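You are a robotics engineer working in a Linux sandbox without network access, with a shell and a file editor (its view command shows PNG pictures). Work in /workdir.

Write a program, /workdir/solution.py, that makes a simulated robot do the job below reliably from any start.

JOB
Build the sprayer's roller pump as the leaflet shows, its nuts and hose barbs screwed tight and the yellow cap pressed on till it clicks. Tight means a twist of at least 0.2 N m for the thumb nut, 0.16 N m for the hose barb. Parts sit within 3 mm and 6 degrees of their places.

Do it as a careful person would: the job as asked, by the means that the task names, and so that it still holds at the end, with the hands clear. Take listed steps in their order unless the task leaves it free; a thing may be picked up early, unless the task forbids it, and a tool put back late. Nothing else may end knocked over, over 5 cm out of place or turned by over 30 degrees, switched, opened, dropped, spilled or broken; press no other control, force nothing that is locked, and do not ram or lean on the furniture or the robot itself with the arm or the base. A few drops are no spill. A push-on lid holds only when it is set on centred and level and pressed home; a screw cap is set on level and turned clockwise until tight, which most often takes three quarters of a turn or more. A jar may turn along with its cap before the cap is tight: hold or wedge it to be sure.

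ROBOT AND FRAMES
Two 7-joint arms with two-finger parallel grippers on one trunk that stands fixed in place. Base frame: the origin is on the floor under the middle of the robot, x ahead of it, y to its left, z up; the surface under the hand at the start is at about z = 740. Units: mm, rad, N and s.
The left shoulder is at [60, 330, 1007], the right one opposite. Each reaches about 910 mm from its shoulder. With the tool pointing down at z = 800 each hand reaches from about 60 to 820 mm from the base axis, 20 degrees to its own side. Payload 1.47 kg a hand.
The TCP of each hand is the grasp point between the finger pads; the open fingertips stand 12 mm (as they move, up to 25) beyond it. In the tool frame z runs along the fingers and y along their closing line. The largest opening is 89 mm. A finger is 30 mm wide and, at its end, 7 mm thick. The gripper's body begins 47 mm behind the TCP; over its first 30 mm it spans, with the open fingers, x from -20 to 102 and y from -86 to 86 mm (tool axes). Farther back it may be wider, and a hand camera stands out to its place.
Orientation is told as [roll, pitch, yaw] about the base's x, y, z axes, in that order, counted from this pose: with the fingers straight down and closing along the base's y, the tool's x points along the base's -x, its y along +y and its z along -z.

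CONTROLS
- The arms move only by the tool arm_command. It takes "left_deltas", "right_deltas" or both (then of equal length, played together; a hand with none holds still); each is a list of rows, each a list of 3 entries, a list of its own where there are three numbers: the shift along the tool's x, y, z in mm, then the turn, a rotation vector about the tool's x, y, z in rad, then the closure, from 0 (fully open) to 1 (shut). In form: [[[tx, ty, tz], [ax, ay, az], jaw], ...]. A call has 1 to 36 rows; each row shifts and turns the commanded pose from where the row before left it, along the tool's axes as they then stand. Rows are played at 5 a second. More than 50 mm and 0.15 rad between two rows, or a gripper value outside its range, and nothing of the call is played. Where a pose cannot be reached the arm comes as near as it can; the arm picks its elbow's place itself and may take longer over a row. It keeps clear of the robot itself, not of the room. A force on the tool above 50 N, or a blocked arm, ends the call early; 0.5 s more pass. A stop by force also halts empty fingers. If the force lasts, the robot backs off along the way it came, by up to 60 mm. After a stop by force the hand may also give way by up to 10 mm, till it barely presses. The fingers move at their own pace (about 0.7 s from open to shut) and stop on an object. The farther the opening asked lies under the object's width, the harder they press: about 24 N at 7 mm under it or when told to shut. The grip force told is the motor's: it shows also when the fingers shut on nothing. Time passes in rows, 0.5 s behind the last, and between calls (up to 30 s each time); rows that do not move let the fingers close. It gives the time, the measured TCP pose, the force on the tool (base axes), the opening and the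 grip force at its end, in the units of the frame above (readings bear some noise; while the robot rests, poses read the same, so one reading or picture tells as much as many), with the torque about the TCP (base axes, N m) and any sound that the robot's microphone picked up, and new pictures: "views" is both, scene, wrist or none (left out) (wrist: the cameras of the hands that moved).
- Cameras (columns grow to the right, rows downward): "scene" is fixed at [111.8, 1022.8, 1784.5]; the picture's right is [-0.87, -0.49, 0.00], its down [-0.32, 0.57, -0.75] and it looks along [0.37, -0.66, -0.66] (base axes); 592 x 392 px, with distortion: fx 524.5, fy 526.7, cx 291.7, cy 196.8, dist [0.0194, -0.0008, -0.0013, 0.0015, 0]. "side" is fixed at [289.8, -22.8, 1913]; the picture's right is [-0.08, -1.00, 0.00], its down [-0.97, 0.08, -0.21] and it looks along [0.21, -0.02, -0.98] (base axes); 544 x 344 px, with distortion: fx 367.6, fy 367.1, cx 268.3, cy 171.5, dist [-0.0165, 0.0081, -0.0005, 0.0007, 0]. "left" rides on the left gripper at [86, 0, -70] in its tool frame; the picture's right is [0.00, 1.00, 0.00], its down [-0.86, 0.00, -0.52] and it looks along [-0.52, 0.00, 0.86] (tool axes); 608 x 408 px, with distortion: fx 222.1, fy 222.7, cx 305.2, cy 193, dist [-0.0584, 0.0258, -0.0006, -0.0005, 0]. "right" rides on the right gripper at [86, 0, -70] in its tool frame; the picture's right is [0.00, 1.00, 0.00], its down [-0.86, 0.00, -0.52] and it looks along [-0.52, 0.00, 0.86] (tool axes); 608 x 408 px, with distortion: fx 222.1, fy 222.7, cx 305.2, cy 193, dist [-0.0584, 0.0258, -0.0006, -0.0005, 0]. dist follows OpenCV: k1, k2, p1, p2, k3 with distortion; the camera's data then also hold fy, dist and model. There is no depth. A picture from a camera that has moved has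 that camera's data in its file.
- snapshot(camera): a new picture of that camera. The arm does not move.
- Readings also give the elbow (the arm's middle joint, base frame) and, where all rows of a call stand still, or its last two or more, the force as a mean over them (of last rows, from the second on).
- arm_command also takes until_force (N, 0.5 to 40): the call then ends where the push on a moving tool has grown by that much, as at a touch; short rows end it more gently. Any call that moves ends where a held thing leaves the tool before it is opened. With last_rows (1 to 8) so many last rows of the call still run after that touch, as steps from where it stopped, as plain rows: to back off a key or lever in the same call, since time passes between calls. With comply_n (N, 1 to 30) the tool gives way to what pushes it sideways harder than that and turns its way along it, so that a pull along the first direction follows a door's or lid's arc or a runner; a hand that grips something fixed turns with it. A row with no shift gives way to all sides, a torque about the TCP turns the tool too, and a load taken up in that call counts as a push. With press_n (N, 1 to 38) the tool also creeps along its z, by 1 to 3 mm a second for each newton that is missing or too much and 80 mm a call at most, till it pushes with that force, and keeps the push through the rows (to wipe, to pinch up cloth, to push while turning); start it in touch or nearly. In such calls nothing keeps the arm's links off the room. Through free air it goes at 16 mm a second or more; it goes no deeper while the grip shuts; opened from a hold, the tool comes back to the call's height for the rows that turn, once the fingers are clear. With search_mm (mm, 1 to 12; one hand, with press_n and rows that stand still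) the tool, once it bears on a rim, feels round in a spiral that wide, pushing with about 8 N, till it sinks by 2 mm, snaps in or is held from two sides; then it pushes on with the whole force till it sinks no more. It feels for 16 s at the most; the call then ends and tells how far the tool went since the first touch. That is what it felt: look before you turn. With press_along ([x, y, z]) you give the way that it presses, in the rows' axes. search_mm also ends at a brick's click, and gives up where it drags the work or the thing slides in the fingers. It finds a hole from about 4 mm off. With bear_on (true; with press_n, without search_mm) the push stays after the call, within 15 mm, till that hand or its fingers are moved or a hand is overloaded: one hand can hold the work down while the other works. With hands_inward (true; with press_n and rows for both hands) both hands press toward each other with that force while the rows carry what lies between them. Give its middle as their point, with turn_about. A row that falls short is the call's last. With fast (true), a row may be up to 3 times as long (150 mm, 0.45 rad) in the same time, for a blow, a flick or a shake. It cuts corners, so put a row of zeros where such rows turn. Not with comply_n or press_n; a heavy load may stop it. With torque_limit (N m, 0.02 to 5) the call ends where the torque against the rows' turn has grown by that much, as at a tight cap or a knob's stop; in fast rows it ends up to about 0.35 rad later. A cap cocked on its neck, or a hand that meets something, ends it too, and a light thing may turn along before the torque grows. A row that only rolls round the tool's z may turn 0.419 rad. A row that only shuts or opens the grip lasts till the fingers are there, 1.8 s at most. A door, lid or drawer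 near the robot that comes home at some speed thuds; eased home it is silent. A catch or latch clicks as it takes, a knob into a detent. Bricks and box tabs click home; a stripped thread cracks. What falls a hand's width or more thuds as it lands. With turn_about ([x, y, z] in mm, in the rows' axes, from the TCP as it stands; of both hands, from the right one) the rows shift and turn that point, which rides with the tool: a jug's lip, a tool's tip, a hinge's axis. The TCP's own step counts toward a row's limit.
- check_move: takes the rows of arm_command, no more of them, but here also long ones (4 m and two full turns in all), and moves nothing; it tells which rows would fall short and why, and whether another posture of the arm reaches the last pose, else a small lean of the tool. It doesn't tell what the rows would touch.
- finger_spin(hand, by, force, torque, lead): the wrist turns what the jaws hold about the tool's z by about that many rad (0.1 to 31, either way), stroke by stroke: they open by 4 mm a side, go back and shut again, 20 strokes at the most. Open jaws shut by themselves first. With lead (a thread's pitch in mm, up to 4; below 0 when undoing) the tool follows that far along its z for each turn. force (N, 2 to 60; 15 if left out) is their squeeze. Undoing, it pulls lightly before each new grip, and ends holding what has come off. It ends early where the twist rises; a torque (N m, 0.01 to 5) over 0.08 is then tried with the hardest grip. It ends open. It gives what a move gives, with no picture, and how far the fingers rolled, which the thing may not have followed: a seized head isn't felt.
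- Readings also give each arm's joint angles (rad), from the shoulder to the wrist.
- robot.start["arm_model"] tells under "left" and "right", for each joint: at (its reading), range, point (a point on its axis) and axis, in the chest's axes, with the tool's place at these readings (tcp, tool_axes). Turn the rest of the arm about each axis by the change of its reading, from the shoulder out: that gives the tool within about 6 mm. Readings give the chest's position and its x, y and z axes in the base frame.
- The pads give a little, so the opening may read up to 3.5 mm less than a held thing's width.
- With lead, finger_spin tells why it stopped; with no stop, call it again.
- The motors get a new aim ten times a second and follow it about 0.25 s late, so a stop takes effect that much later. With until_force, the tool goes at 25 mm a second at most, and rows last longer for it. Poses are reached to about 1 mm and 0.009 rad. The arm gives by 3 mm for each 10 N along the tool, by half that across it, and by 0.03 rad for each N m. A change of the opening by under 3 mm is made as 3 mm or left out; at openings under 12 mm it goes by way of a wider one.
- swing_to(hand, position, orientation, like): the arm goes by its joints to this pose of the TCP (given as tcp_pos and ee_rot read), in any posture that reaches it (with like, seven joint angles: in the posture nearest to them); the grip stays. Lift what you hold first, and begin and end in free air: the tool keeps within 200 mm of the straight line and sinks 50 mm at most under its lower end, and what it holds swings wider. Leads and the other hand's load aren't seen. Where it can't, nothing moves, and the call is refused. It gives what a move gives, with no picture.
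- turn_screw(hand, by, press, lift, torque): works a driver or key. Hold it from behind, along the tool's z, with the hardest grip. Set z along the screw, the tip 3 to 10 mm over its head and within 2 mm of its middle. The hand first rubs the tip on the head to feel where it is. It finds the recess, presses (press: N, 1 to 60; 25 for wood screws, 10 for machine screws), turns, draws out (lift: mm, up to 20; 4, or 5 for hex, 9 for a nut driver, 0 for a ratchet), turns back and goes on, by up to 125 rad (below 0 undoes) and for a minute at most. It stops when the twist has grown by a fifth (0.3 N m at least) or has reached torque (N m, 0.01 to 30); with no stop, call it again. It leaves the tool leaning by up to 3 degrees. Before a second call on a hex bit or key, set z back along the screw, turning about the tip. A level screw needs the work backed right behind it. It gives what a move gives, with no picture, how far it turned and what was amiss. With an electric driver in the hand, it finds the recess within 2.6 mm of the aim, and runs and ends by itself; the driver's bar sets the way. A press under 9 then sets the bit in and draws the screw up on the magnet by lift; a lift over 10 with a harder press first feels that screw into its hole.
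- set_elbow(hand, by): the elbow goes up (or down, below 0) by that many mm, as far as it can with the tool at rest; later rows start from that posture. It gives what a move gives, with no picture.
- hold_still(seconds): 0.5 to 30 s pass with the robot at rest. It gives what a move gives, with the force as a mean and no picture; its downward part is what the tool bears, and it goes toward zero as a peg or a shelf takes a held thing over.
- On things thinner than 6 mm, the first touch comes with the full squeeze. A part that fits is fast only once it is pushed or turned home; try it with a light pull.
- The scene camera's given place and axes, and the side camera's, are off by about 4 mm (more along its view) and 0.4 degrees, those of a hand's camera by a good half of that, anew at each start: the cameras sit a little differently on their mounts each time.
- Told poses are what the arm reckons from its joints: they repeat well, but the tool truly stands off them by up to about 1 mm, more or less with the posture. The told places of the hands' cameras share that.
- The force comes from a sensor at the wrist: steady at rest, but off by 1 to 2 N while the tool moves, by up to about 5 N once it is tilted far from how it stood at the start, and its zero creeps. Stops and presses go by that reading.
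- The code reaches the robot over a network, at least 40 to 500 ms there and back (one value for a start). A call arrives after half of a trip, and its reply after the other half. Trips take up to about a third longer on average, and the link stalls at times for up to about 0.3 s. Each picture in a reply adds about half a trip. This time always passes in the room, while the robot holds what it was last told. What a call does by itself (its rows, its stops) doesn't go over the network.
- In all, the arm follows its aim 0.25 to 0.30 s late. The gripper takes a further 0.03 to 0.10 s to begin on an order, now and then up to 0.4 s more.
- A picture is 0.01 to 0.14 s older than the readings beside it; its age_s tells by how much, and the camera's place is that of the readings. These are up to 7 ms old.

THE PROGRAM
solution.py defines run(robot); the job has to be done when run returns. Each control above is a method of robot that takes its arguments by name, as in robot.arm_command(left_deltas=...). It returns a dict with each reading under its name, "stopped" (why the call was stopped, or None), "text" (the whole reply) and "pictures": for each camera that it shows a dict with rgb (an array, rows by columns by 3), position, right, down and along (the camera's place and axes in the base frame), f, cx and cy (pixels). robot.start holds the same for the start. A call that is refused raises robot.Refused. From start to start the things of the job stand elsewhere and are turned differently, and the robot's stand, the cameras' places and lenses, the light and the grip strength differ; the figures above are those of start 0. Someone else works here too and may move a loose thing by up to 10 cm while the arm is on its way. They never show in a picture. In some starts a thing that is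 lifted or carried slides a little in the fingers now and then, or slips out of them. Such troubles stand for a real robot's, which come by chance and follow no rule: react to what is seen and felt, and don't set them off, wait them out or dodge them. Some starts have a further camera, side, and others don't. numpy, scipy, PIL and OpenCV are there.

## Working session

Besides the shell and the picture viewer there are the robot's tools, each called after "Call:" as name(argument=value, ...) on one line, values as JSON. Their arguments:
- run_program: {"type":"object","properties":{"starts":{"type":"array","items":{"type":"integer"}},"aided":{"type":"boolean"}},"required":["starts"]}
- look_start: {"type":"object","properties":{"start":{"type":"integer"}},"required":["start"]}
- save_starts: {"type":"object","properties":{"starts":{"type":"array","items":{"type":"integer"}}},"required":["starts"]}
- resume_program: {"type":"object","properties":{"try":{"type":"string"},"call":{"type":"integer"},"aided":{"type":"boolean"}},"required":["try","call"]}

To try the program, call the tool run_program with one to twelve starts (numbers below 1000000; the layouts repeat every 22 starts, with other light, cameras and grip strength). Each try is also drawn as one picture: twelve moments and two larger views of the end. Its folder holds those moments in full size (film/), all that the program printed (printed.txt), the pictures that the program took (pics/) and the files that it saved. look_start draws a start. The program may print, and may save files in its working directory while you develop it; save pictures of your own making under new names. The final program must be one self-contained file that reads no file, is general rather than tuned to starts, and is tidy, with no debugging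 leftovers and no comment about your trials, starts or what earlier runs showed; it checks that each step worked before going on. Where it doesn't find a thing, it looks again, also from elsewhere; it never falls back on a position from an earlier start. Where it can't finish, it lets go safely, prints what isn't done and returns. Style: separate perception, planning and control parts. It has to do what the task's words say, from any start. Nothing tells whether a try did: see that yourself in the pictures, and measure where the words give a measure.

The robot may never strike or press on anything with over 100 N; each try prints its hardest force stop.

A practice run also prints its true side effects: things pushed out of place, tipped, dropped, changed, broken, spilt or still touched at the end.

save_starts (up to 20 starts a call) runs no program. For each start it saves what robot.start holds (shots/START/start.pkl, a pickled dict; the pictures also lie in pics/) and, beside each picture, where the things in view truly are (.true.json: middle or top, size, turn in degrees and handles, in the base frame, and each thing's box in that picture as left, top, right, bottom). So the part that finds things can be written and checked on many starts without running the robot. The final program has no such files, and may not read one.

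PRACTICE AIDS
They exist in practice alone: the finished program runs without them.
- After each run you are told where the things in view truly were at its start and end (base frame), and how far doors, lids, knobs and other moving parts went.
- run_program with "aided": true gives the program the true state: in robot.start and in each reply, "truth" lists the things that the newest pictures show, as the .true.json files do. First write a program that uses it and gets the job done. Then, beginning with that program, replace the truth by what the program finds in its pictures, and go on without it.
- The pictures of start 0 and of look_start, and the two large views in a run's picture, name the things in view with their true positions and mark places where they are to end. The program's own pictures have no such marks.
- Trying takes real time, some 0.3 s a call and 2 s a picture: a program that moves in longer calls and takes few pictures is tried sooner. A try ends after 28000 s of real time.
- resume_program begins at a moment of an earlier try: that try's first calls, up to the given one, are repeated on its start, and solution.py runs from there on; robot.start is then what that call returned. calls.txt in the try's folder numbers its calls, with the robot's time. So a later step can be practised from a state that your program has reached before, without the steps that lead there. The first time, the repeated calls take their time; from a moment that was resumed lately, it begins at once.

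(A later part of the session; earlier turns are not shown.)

```bash
cd /workdir && cat src/00_head.py src/10_geom.py src/12_parts.py src/14_kinds.py
```

```text
"""Builds the roller pump of the leaflet with a two-armed robot.

The file has four parts: geometry (poses and the shapes of the parts), perception, planning and control.
The job itself, step by step as in the leaflet, stands at the end.
Lengths are in mm, angles in rad, forces in N; poses are 4x4 matrices in the base frame.
"""
import functools
import itertools
from dataclasses import dataclass, replace

import cv2
import numpy as np
from scipy import ndimage
from scipy.linalg import block_diag
from scipy.spatial.transform import Rotation

# ======================================================================================================================
# Geometry
# ======================================================================================================================

X, Y, Z = np.eye(3)
TABLE = 740.0
SKIN = 0.25
TOOL_DOWN = np.diag([-1.0, 1.0, -1.0])


def norm(v):
    return np.sqrt(np.square(v).sum(axis=-1))


def unit(v):
    v = np.asarray(v, float)
    return v / np.maximum(norm(v), 1e-9)[..., None]


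def wrap(angle, period=2 * np.pi):
    return (angle + period / 2) % period - period / 2


def turn(vector):
    return cv2.Rodrigues(np.asarray(vector, float))[0]


def turn_of(rotation):
    return Rotation.from_matrix(rotation).as_rotvec()


def turn_onto(a, b):
    """The shortest rotation that takes the direction a to b."""
    axis = np.cross(a, b)
    if norm(axis) < 1e-9:
        axis = np.cross(a, X if abs(a[0]) < 0.9 else Y)
    return turn(unit(axis) * np.arctan2(norm(np.cross(a, b)), np.dot(a, b)))


def heading(angle):
    return np.array([np.cos(angle), np.sin(angle), 0.0])


def azimuth(v):
    return float(np.arctan2(v[1], v[0]))


def frame(position=(0, 0, 0), rotation=None):
    pose = np.eye(4)
    pose[:3, 3] = position
    if rotation is not None:
        pose[:3, :3] = rotation
    return pose


def inverse(pose):
    return frame(-pose[:3, :3].T @ pose[:3, 3], pose[:3, :3].T)


def apply(pose, points):
    return np.asarray(points) @ pose[:3, :3].T + pose[:3, 3]


def shifted(pose, shift):
    return frame(shift) @ pose


def turned(pose, vector, about=None):
    """The pose turned by a rotation vector of the base frame, about its own origin or a given point."""
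    about = pose[:3, 3] if about is None else np.asarray(about)
    return frame(about, turn(vector)) @ frame(-about) @ pose


def offset(start, end):
    """The shift and the turn, in base axes, that take one pose to another."""
    return end[:3, 3] - start[:3, 3], turn_of(end[:3, :3] @ start[:3, :3].T)


def tilt_of(pose):
    return float(np.arccos(np.clip(pose[2, 2], -1, 1)))


def ring(radius, z, count, centre=(0, 0), phase=0.0):
    angles = phase + np.arange(count) * 2 * np.pi / count
    return np.column_stack([centre[0] + radius * np.cos(angles), centre[1] + radius * np.sin(angles),
                            np.full(count, float(z))])


def circle_edge(radius, z, centre=(0, 0)):
    """Points and tangents along a circle."""
    count = int(np.clip(10 * radius ** 0.5, 12, 80))
    return ring(radius, z, count, centre), ring(1, 0, count, phase=np.pi / 2)


def line_edge(a, b):
    """Points and tangents along a straight edge, without its ends."""
    count = int(np.clip(1.6 * norm(b - a) ** 0.5, 2, 20))
    share = (np.arange(count) + 1) / (count + 1)
    return a + np.outer(share, b - a), np.tile(unit(b - a), (count, 1))


def extruded(flat, z, z0, z1):
    """Signed distance to a solid between two heights, from the signed distance to its ground plan."""
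    along = np.maximum(z0 - z, z - z1)
    return np.minimum(np.maximum(flat, along), 0) + np.hypot(np.maximum(flat, 0), np.maximum(along, 0))


def between_planes(starts, ways, normals, offsets):
    """The stretch of each ray that lies within a set of planes, apart from its very start."""
    rates = ways @ normals.T
    rates[rates == 0] = 1e-9
    lengths = (offsets - SKIN - starts @ normals.T) / rates
    return np.where(rates < 0, lengths, 1.5).max(axis=1), np.where(rates > 0, lengths, 1e6).min(axis=1)


def within_circle(starts, ways, centre, radius):
    """The stretch of each ray that lies over a circle of the ground plan; empty if it passes by."""
    starts, ways = starts[:, :2] - centre, ways[:, :2]
    speed = np.sum(ways ** 2, axis=1) + 1e-12
    nearest = -np.sum(starts * ways, axis=1) / speed
    half = np.sqrt(np.maximum(nearest ** 2 - (np.sum(starts ** 2, axis=1) - radius ** 2) / speed, 0))
    return nearest - half, nearest + half


class Tube:
    """A cylinder along z, with a bore that may lie off its axis."""

    def __init__(self, radius, z0, z1, bore=0.0, centre=(0, 0), bore_centre=None, chamfer=0.0, plain=False):
        self.radius, self.z0, self.z1, self.bore, self.chamfer, self.plain = radius, z0, z1, bore, chamfer, plain
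        self.centre = np.array(centre, float)
        self.bore_centre = self.centre if bore_centre is None else np.array(bore_centre, float)

    def distance(self, p):
        flat = np.hypot(p[..., 0] - self.centre[0], p[..., 1] - self.centre[1]) - self.radius
        if self.bore:
            inner = np.hypot(p[..., 0] - self.bore_centre[0], p[..., 1] - self.bore_centre[1])
            flat = np.maximum(flat, self.bore - inner)
        return extruded(flat, p[..., 2], self.z0, self.z1)

    def stretch(self, starts, ways):
        enter, leave = between_planes(starts, ways, np.array([Z, -Z]), np.array([self.z1, -self.z0]))
        near, far = within_circle(starts, ways, self.centre, self.radius - SKIN)
        return np.maximum(np.maximum(enter, near), 1.5), np.minimum(leave, far)

    def blocks(self, starts, ways):
        enter, leave = self.stretch(starts, ways)
        near, far = within_circle(starts, ways, self.bore_centre, self.bore + SKIN) if self.bore else (1e6, 1e6)
        return (enter < leave) & ((enter < near) | (leave > far))

    def corners(self):
        return np.vstack([ring(self.radius, z, 16, self.centre) for z in (self.z0, self.z1)])

    def edges(self, eye):
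        found = []
        if self.plain:
            return found
        for z, inward in ((self.z0, 1), (self.z1, -1)):
            points, tangents = circle_edge(self.radius, z, self.centre)
            if self.chamfer:
                outward = np.cross(tangents, Z)
                end_seen = (eye[2] - z) * inward < 0
                side_seen = np.sum((eye - points) * outward, axis=1) > 0
                sharp = np.where(side_seen, 0.5 if end_seen else 0.6, 0.6)[:, None]
                points = points + self.chamfer * (inward * (1 - sharp) * Z - sharp * outward)
            found.append((points, tangents))
            if self.bore:
                found.append(circle_edge(self.bore, z, self.bore_centre))
        away = eye[:2] - self.centre
        spread = np.arccos(min(1.0, self.radius / max(norm(away), 1e-6)))
        for side in (-1, 1):
            foot = np.append(self.centre, 0) + self.radius * heading(azimuth(away) + side * spread)
            found.append(line_edge(foot + self.z0 * Z, foot + self.z1 * Z))
        return found


class Prism:
    """A convex ground plan (counter-clockwise), drawn out along z."""

    def __init__(self, plan, z0, z1):
        self.plan, self.z0, self.z1 = np.array(plan, float)[:, :2], z0, z1
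        sides = unit(np.roll(self.plan, -1, axis=0) - self.plan)
        self.normals = np.column_stack([sides[:, 1], -sides[:, 0]])
        self.offsets = np.sum(self.normals * self.plan, axis=1)

    def distance(self, p):
        return extruded((p[..., :2] @ self.normals.T - self.offsets).max(-1), p[..., 2], self.z0, self.z1)

    def blocks(self, starts, ways):
        normals = np.vstack([np.pad(self.normals, ((0, 0), (0, 1))), Z, -Z])
        enter, leave = between_planes(starts, ways, normals, np.append(self.offsets, [self.z1, -self.z0]))
        return enter < leave

    def corners(self):
        return np.vstack([np.column_stack([self.plan, np.full(len(self.plan), z)]) for z in (self.z0, self.z1)])

    def edges(self, eye):
        low, high = np.split(self.corners(), 2)
        found = [line_edge(a, b) for a, b in zip(low, high)]
        return found + [line_edge(a, b) for rim in (low, high) for a, b in zip(rim, np.roll(rim, -1, axis=0))]


def box(x0, x1, y0, y1, z0, z1):
    return Prism([(x0, y0), (x1, y0), (x1, y1), (x0, y1)], z0, z1)


class SlottedDrum(Tube):
    """The rotor's body: a cylinder with round-bottomed slots, the first of them along x."""

    def __init__(self, radius, z0, z1, slots, pitch_radius, half_width):
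        super().__init__(radius, z0, z1)
        self.slots, self.pitch_radius, self.half_width = slots, pitch_radius, half_width

    def distance(self, p):
        r = np.hypot(p[..., 0], p[..., 1])
        angle = wrap(np.arctan2(p[..., 1], p[..., 0]), 2 * np.pi / self.slots)
        slot = np.hypot(np.minimum(r * np.cos(angle) - self.pitch_radius, 0), r * np.sin(angle))
        return extruded(np.maximum(r - self.radius, self.half_width - slot), p[..., 2], self.z0, self.z1)

    def blocks(self, starts, ways):
        enter, leave = self.stretch(starts, ways)
        hit = enter < leave
        lengths = np.linspace(enter[hit], leave[hit], 14, axis=1)[:, 1:-1, None]
        hit[hit] = (self.distance(starts[hit, None] + ways[hit, None] * lengths) < -SKIN).any(axis=1)
        return hit

    def edges(self, eye):
        mouth = np.sqrt(self.radius ** 2 - self.half_width ** 2)
        arc = ring(1, 0, 16)[4:13]
        one = []
        for z in (self.z0, self.z1):
            one.append((arc * self.half_width + [self.pitch_radius, 0, z], np.cross(Z, arc)))
            tooth = heading(np.pi / self.slots)
            one.append((np.array([tooth * self.radius + z * Z]), np.array([np.cross(Z, tooth)])))
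        for y in (-self.half_width, self.half_width):
            one.append(line_edge(np.array([mouth, y, self.z0]), np.array([mouth, y, self.z1])))
            one.append(line_edge(np.array([self.pitch_radius, y, self.z1]), np.array([mouth, y, self.z1])))
        points, tangents = (np.vstack(part) for part in zip(*one))
        turns = [turn(Z * 2 * np.pi * k / self.slots) for k in range(self.slots)]
        return [(points @ r.T, tangents @ r.T) for r in turns]


class Shape:
    """A rigid thing in its own frame: solids, holes drilled into them from above, and circles that show as edges."""

    def __init__(self, solids, marks=(), holes=()):
        self.solids, self.holes = solids, holes
        self.marks = list(marks) + [circle_edge(hole.radius, hole.z1, hole.centre) for hole in holes]
        self.corners = np.vstack([solid.corners() for solid in solids])
        self.middle = (self.corners.min(0) + self.corners.max(0)) / 2
        self.reach = float(norm(self.corners - self.middle).max())

    def distance(self, points):
        distance = np.min([solid.distance(points) for solid in self.solids], axis=0)
        for hole in self.holes:
            inner = np.minimum(hole.radius - norm(points[..., :2] - hole.centre), points[..., 2] - hole.z0)
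            distance = np.maximum(distance, inner)
        return distance

    def edges(self, eye):
        parts = [edge for solid in self.solids for edge in solid.edges(eye)] + self.marks
        return tuple(np.vstack(part) for part in zip(*parts))

    def hides(self, points, eye):
        """Which points (in the shape's frame) lie behind or in this shape, seen from the eye."""
        ways = unit(eye - points)
        ahead = np.maximum(np.sum((self.middle - points) * ways, axis=1), 0)
        near = norm(points + ways * ahead[:, None] - self.middle) < self.reach
        if near.any():
            near[near] = np.any([solid.blocks(points[near], ways[near]) for solid in self.solids], axis=0)
        return near
# The pump body stands on the table; x points away from the side that bears the lettering.
BASE_TOP, FLOOR, FACE, STUD_TOP, PORT_TOP = 8.0, 30.6, 75.5, 98.4, 56.1
BORE_RADIUS, BORE_CENTRE = 44.6, (-2.0, 0.0)
STUDS = ring(58.0, 0, 4, phase=np.pi / 4)
PORTS = np.array([[0, 100.0, 0], [0, -100.0, 0]])
SLOTS, SLOT_RADIUS = 8, 32.8
STUB, PLATE_THICKNESS, POCKET_FLOOR, BOSS_TOP = 18.0, 8.0, 7.6, 24.0
THREAD_LENGTH = 11.0

BODY = Shape(
    [box(-78.3, 78.3, -133.3, 133.3, 0, BASE_TOP),
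     Tube(67.6, BASE_TOP, FACE, BORE_RADIUS, bore_centre=BORE_CENTRE),
     Tube(60, BASE_TOP, FLOOR, 7.7, plain=True)]
    + [Tube(3.8, FACE, STUD_TOP, centre=stud[:2]) for stud in STUDS]
    + [Tube(18.5, BASE_TOP, PORT_TOP, 10.3, centre=port[:2]) for port in PORTS]
    + [Tube(14, BASE_TOP, 42, centre=port[:2] * share, plain=True) for port in PORTS for share in (0.75, 1)]
    + [Tube(7, BASE_TOP, 13, centre=(x, y), plain=True) for x in (-66, 66) for y in (-121, 121)],
    [circle_edge(7.7, FLOOR), circle_edge(48.8, FACE), circle_edge(51.2, FACE)])
RACK = Shape([box(-47.5, 47.5, -89.5, 89.5, 0, 15)],
             holes=[Tube(10.1, 4, 15, centre=(25 * i, 22 * j)) for i in (-1, 1) for j in (-3, -1, 1, 3)])
BLOCK = Shape([box(-42.5, 42.5, -42.5, 42.5, 0, 24.3)], holes=[Tube(8.3, 2, 24.3)])

# The leaflet is a tent. Its shape is drawn out along its foot edge; LEAFLET_STANDING sets it on that edge.
LEAFLET_WIDTH = 431.0
LEAFLET = Shape([Prism([(0, 0), (197, 0), (98.5, 292)], -LEAFLET_WIDTH / 2, LEAFLET_WIDTH / 2)])
LEAFLET_STANDING = frame(rotation=turn(X * np.pi / 2))


def fingertip(width):
    """How far the fingertips stand beyond the TCP: they swing on parallel links."""
    return np.sqrt(54.7 ** 2 - (width / 2 - 9.4) ** 2) - 29.6


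# The gripper's solids are drawn out along the tool's x; GRIPPER_IN_TOOL takes them to the tool frame.
GRIPPER_IN_TOOL = frame(rotation=np.column_stack([Y, Z, X]))
CAMERA_IN_TOOL, CAMERA_SIGHT = np.array([86.0, 0.0, -70.0]), unit([-0.52, 0.0, 0.86])


@functools.lru_cache(maxsize=None)
def gripper(width):
    """The gripper at an opening in whole mm. The first four solids are the fingers."""
    half, tip = width / 2, fingertip(width)
    pads = [box(*sorted(side * (half + y) for y in (0, thick)), tip - back, tip - front, -15.3, 15.3)
            for thick, front, back in ((7, 0, 12), (13.5, 12, 50)) for side in (-1, 1)]
    link = np.array([(half + 14, tip - 42), (half + 3, tip - 50), (45, -92), (66 + half / 2, tip - 80)])
    links = [Prism(link, -12, 12), Prism(link[::-1] * [-1, 1], -12, 12)]
    body = [box(-55, 55, -85, -47, -24, 30), box(-52, 52, -150, -85, -37, 38), box(-19, 19, -123, -84, -59, -37)]
    camera = [box(-15, 15, -102, -63, 78, 113), box(-8, 8, -130, -85, 38, 78)]
    return Shape(pads + links + body + camera)


@functools.lru_cache(maxsize=None)
def gripper_skin(width):
    """Points on the fingers, and on the rest of the gripper, in the tool frame."""
    skins = []
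    for index, solid in enumerate(gripper(width).solids):
        c = solid.corners()
        spacing = 5 if index < 4 else 9
        counts = [int(np.ceil(norm(c[k] - c[0]) / spacing)) + 1 for k in (1, 3, 4)]
        grid = np.stack(np.meshgrid(*[np.linspace(0, 1, n) for n in counts]), -1).reshape(-1, 3)
        u, v, w = grid[((grid == 0) | (grid == 1)).any(axis=1)].T[..., None]
        flat = (1 - v) * ((1 - u) * c[0] + u * c[1]) + v * ((1 - u) * c[3] + u * c[2])
        skins.append(apply(GRIPPER_IN_TOOL, flat + w * (c[4] - c[0])))
    return np.vstack(skins[:4]), np.vstack(skins[4:])


class Kinematics:
    """An arm's joints. Postures are sought with the elbow straight up, the third joint at zero."""

    FREE = [0, 1, 3, 4, 5, 6]
    LEAST_BEND = 0.6

    def __init__(self, model, chest):
        self.home = np.array(model['at'])
        self.limits = np.array(model['range'])
        self.points = apply(chest, model['point'])
        self.axes = unit(model['axis']) @ chest[:3, :3].T
        self.tool = chest @ frame(model['tcp'], Rotation.from_matrix(np.transpose(model['tool_axes'])).as_matrix())
        self.shoulder = self.points[0]

    def forward(self, angles):
        """Tool poses, joint points and joint axes for rows of joint angles."""
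        count = len(angles)
        chain = np.tile(np.eye(4), (count, 1, 1))
        points, axes = np.zeros((count, 7, 3)), np.zeros((count, 7, 3))
        for i, (point, axis) in enumerate(zip(self.points, self.axes)):
            points[:, i] = chain[:, :3, :3] @ point + chain[:, :3, 3]
            axes[:, i] = chain[:, :3, :3] @ axis
            link = np.tile(np.eye(4), (count, 1, 1))
            link[:, :3, :3] = Rotation.from_rotvec(np.outer(angles[:, i] - self.home[i], axis)).as_matrix()
            link[:, :3, 3] = point - link[:, :3, :3] @ point
            chain = chain @ link
        return chain @ self.tool, points, axes

    def solve(self, poses):
        """Joint angles for tool poses, and which of them are well within the arm's reach."""
        poses = np.asarray(poses).reshape(-1, 4, 4)
        out = poses[:, :3, 3] - 200 * poses[:, :3, 2] - self.shoulder
        bearing = np.arctan2(out[:, 1], out[:, 0])
        angles = np.tile([0, 0.3, 0, 1.8, 0, 1.0, 0], (len(poses), 1))
        angles[:, 0] = bearing * np.sign(self.axes[0, 2])
        tools, _, axes = self.forward(angles)
        across = np.cross(tools[:, :3, 1], poses[:, :3, 1])
        angles[:, 6] = np.arctan2(np.sum(across * axes[:, 6], 1), np.sum(tools[:, :3, 1] * poses[:, :3, 1], 1))
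        for _ in range(25):
            tools, points, axes = self.forward(angles)
            spin = Rotation.from_matrix(poses[:, :3, :3] @ tools[:, :3, :3].transpose(0, 2, 1)).as_rotvec()
            error = np.hstack([(poses[:, :3, 3] - tools[:, :3, 3]) / 300, spin])
            if norm(error).max() < 1e-3:
                break
            lever = np.cross(axes, tools[:, None, :3, 3] - points) / 300
            effect = np.concatenate([lever, axes], axis=2)[:, self.FREE]
            step = np.linalg.solve(effect @ effect.transpose(0, 2, 1) + 5e-4 * np.eye(6), effect @ error[..., None])
            angles[:, self.FREE] += step[..., 0] / np.maximum(1, abs(step).max(axis=1) / 0.4)
        angles[:, 6] = wrap(angles[:, 6])
        within = ((angles > self.limits[:, 0] + 0.15) & (angles < self.limits[:, 1] - 0.15)).all(axis=1)
        return angles, within & (norm(error) < 4e-3) & (angles[:, 3] > self.LEAST_BEND) & (angles[:, 5] > -0.4)

    def reaches(self, pose):
        return bool(self.solve(pose)[1].all())

    def within_reach(self, pose):
        """The pose, moved toward or away from the shoulder as far as it takes for the arm to reach it."""
        inward = unit((self.shoulder - pose[:3, 3]) * [1, 1, 0])
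        steps = sorted(range(-100, 400, 10), key=abs)
        poses = [pose] if self.reaches(pose) else [shifted(pose, step * inward) for step in steps]
        return poses[int(self.solve(poses)[1].argmax())]

    def balls(self, angles):
        """Centres of balls, 50 mm in radius, that cover wrist and forearm."""
        tools, points, axes = self.forward(np.atleast_2d(angles))
        elbow, wrist = points[:, 3], points[:, 5]
        neck = [tools[:, :3, 3] - back * tools[:, :3, 2] for back in (175, 210, 245)]
        forearm = [wrist + share * (elbow - wrist) + side * 45 * axes[:, 5]
                   for share in (0, 0.2, 0.4, 0.7) for side in (-1, 1)]
        return np.stack(neck + forearm + [(neck[2] + wrist) / 2], axis=1)




class Kind:
    """A kind of thing: its shape and colour, and the tilts at which it can rest on a level top.

    period is the turn about its axis after which it looks the same, 0 for a round thing.
    levels are the heights at which other things can rest on it.
    spots are (colour, points, weight): the points show in that colour, or do not if the weight is below 0.
    bores are the radii of the holes in its bottom and top, 0 for a closed end, where these tell it from a like thing.
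    """

    def __init__(self, name, count, shape, colour, tilts=(0,), period=0.0, levels=(), two_ended=False, bores=()):
        self.name, self.count, self.shape, self.colour = name, count, shape, colour
        self.tilts, self.period, self.levels, self.two_ended = np.radians(tilts), period, levels, two_ended
        self.height, self.bores = float(shape.corners[:, 2].max()), bores
        self.spots = self.skin_spots()
        self.skin = np.vstack([np.linspace(*np.split(solid.corners(), 2), 9).reshape(-1, 3) for solid in shape.solids])

    def rests(self):
        """Lists of rotations in which the thing can rest: one for each tilt and, if it leans, each quarter circle."""
        step = min(0.3, 9 / self.shape.reach)
        spins = np.linspace(0, self.period, int(np.ceil(self.period / step)) or 1, endpoint=False)
        for tilt in self.tilts:
            if tilt % np.pi == 0:
                yield [turn(Z * spin) @ turn(Y * tilt) for spin in spins]
                continue
            for yaws in np.split(np.arange(24) * np.pi / 12, 4)[2 * self.two_ended:]:
                yield [turn(Z * yaw) @ turn(Y * tilt) @ turn(Z * spin)
                       for yaw in yaws for spin in (spins if self.shape.reach > 50 else [0])]

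    def skin_spots(self):
        """The thing's colour is to show just under its skin, and not a little way outside it."""
        depth = float(np.clip(self.shape.reach / 20, 1.5, 3))
        low, high = self.shape.corners.min(0) - 4 * depth, self.shape.corners.max(0) + 4 * depth
        points = np.random.default_rng(0).uniform(low, high, (6000, 3))
        distance = self.shape.distance(points) / depth
        count = int(np.clip(2.5 * self.shape.reach, 50, 150))
        return [(self.colour, points[(distance < -0.7) & (distance > -2)][:count], 1.5),
                (self.colour, points[(distance > 1.5) & (distance < 3) & (points[:, 2] > 0)][:count], -0.6)]


PUMP = Kind('pump body', 1, BODY, 'red', period=np.pi, levels=(BASE_TOP,))
PUMP.spots = [('red', np.vstack([ring(14.5, PORT_TOP, 8, port) for port in PORTS]), 0.5),
              ('pale', ring(59, FACE, 24), 0.5),
              ('table', box(-72, 72, -127, 127, 0, 4).corners(), -0.3),
              ('table', box(-84, 84, -139, 139, 0, 4).corners(), 0.3)]
ROLLER_RACK = Kind('rack', 1, RACK, 'wood', period=np.pi, levels=(4.0, 15.0))
ROTOR_BLOCK = Kind('block', 1, BLOCK, 'wood', period=np.pi / 2, levels=(6.3, 24.3))
ROTOR = Kind('rotor', 1, Shape([SlottedDrum(41.5, STUB, 61.6, SLOTS, SLOT_RADIUS, 10.0), Tube(7.5, 0, 111, chamfer=1.5)]),
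             'brown', tilts=(0, 25, 90), period=2 * np.pi / SLOTS)
ROLLER = Kind('roller', SLOTS, Shape([Tube(9.5, 0, 44, chamfer=1.2)]), 'pale', tilts=(0, 90), two_ended=True)
PLATE = Kind('end plate', 1,
             Shape([Tube(67.5, 0, PLATE_THICKNESS, 17.7), Tube(23.6, PLATE_THICKNESS - 1, BOSS_TOP, 17.7),
                    Tube(20, 0, POCKET_FLOOR, 8.0, plain=True)],
                   [circle_edge(8.0, POCKET_FLOOR)] + [circle_edge(4.6, PLATE_THICKNESS, stud) for stud in STUDS]),
             'pale', period=np.pi / 2)
NUT = Kind('thumb nut', len(STUDS), Shape([Tube(7.8, 0, 11.5, 4.0), Tube(12.7, 11, 23, 4.0)]), 'yellow',
           tilts=(0, 66, 90, 180), bores=(4.0, 4.0))
SEAL = Kind('seal', 1, Shape([Tube(17.3, 0, 8, 7.6, chamfer=0.8)]), 'dark', two_ended=True)
BEARING = Kind('bearing', 1,
               Shape([Tube(17.5, 0, 11, 7.6)], [circle_edge(r, z) for r in (10.6, 14.7) for z in (0, 11)]),
               'shiny', two_ended=True)
BARB = Kind('hose barb', len(PORTS),
            Shape([Tube(9.2, 0, 12), Prism(ring(15.4, 0, 6, phase=np.pi / 6), 11.4, 24.6), Tube(9.4, 24, 52)],
                  [circle_edge(6.3, z) for z in (0, 52)]),
            'dark', tilts=(0, 97.4), period=np.pi / 3)
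CAP = Kind('cap', 1, Shape([Tube(12.2, 0, 21.5, chamfer=1.2)], [circle_edge(7.8, 0)]), 'yellow',
           tilts=(0, 90, 180), bores=(7.8, 0.0))
ROTOR.spots[0] = ('brown', np.vstack([ring(r, z, SLOTS, phase=np.pi / SLOTS) for r in (18, 28, 38) for z in (22, 58)]), 1.0)
ROTOR.spots.append(('grey', np.vstack([ring(3, z, 3) for z in (85, 97, 108)]), 1.0))
PLATE.spots.append(('pale', STUDS + 0.7 * PLATE_THICKNESS * Z, -0.4))
TENT = Kind('leaflet', 1, LEAFLET, 'pale')
LARGE_PARTS, SMALL_PARTS = (ROTOR, PLATE), (ROLLER, NUT, CAP, BEARING, BARB, SEAL)
SHAFT_TOP = FLOOR - STUB + ROTOR.height

# Parts that sink in are known by a circle of some colour and radius on their end face.
END_FACES = {ROLLER: ('pale', 3.5), SEAL: ('dark', 12.5), BEARING: ('orange', 12.6)}

# Against the pump's bare metal, some parts stand out by other colours than on the table.
SPOTS_ON_PUMP = {ROLLER: [('ivory', points, weight) for _, points, weight in ROLLER.spots],
                 BEARING: [('orange', ring(12.6, BEARING.height, 16), 1.5), ('orange', ring(17, 5, 16), -0.6),
                           ('orange', ring(4, BEARING.height, 6), -0.6)]}


class Thing:
    """A thing of some kind at a pose."""

    def __init__(self, kind, pose):
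        self.kind, self.pose = kind, pose

    @property
    def middle(self):
        return apply(self.pose, self.kind.shape.middle)

    @property
    def axis(self):
        return self.pose[:3, 2]

    @property
    def corners(self):
        return apply(self.pose, self.kind.shape.corners)

    def base_down(self):
        """The same thing, with the lower of two like ends counted as its base."""
        flipped = self.kind.two_ended and self.axis[2] < 0
        return Thing(self.kind, self.pose @ frame(self.kind.height * Z, turn(X * np.pi))) if flipped else self

    def rest_at(self, pose):
        """Takes a pose, lowered onto the table."""
        resting = Thing(self.kind, pose).base_down()
        self.pose = shifted(resting.pose, (TABLE - resting.corners[:, 2].min()) * Z)

    def other_rests(self):
        """The thing in the same place, tipped into the other ways in which it might rest."""
        across = unit(np.cross(Z, self.axis)) if abs(self.axis[2]) < 0.99 else X
        tilts = [tilt * side for tilt in self.kind.tilts for side in (1, -1)[:1 + (0 < tilt < np.pi)]]
        for tilt in tilts:
            if abs(tilt - tilt_of(self.pose)) > 0.2 and (np.sin(tilt) ** 2 > 0.5) == (abs(self.axis[2]) < 0.7):
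                other = Thing(self.kind, turned(self.pose, across * (tilt - tilt_of(self.pose)), self.middle))
                other.pose = shifted(other.pose, (self.corners[:, 2].min() - other.corners[:, 2].min()) * Z)
                yield other

    def slid(self):
        """A lying thing, slid some way along its length to either side."""
        way = unit(self.axis * [1, 1, 0]) * self.kind.height
        return [Thing(self.kind, shifted(self.pose, share * way)) for share in (-0.4, -0.2, 0.2, 0.4)
                if abs(self.axis[2]) < 0.5]

    def distance(self, points):
        return self.kind.shape.distance(apply(inverse(self.pose), points))

    def hides(self, points, eye):
        back = inverse(self.pose)
        return self.kind.shape.hides(apply(back, points), apply(back, eye))
```

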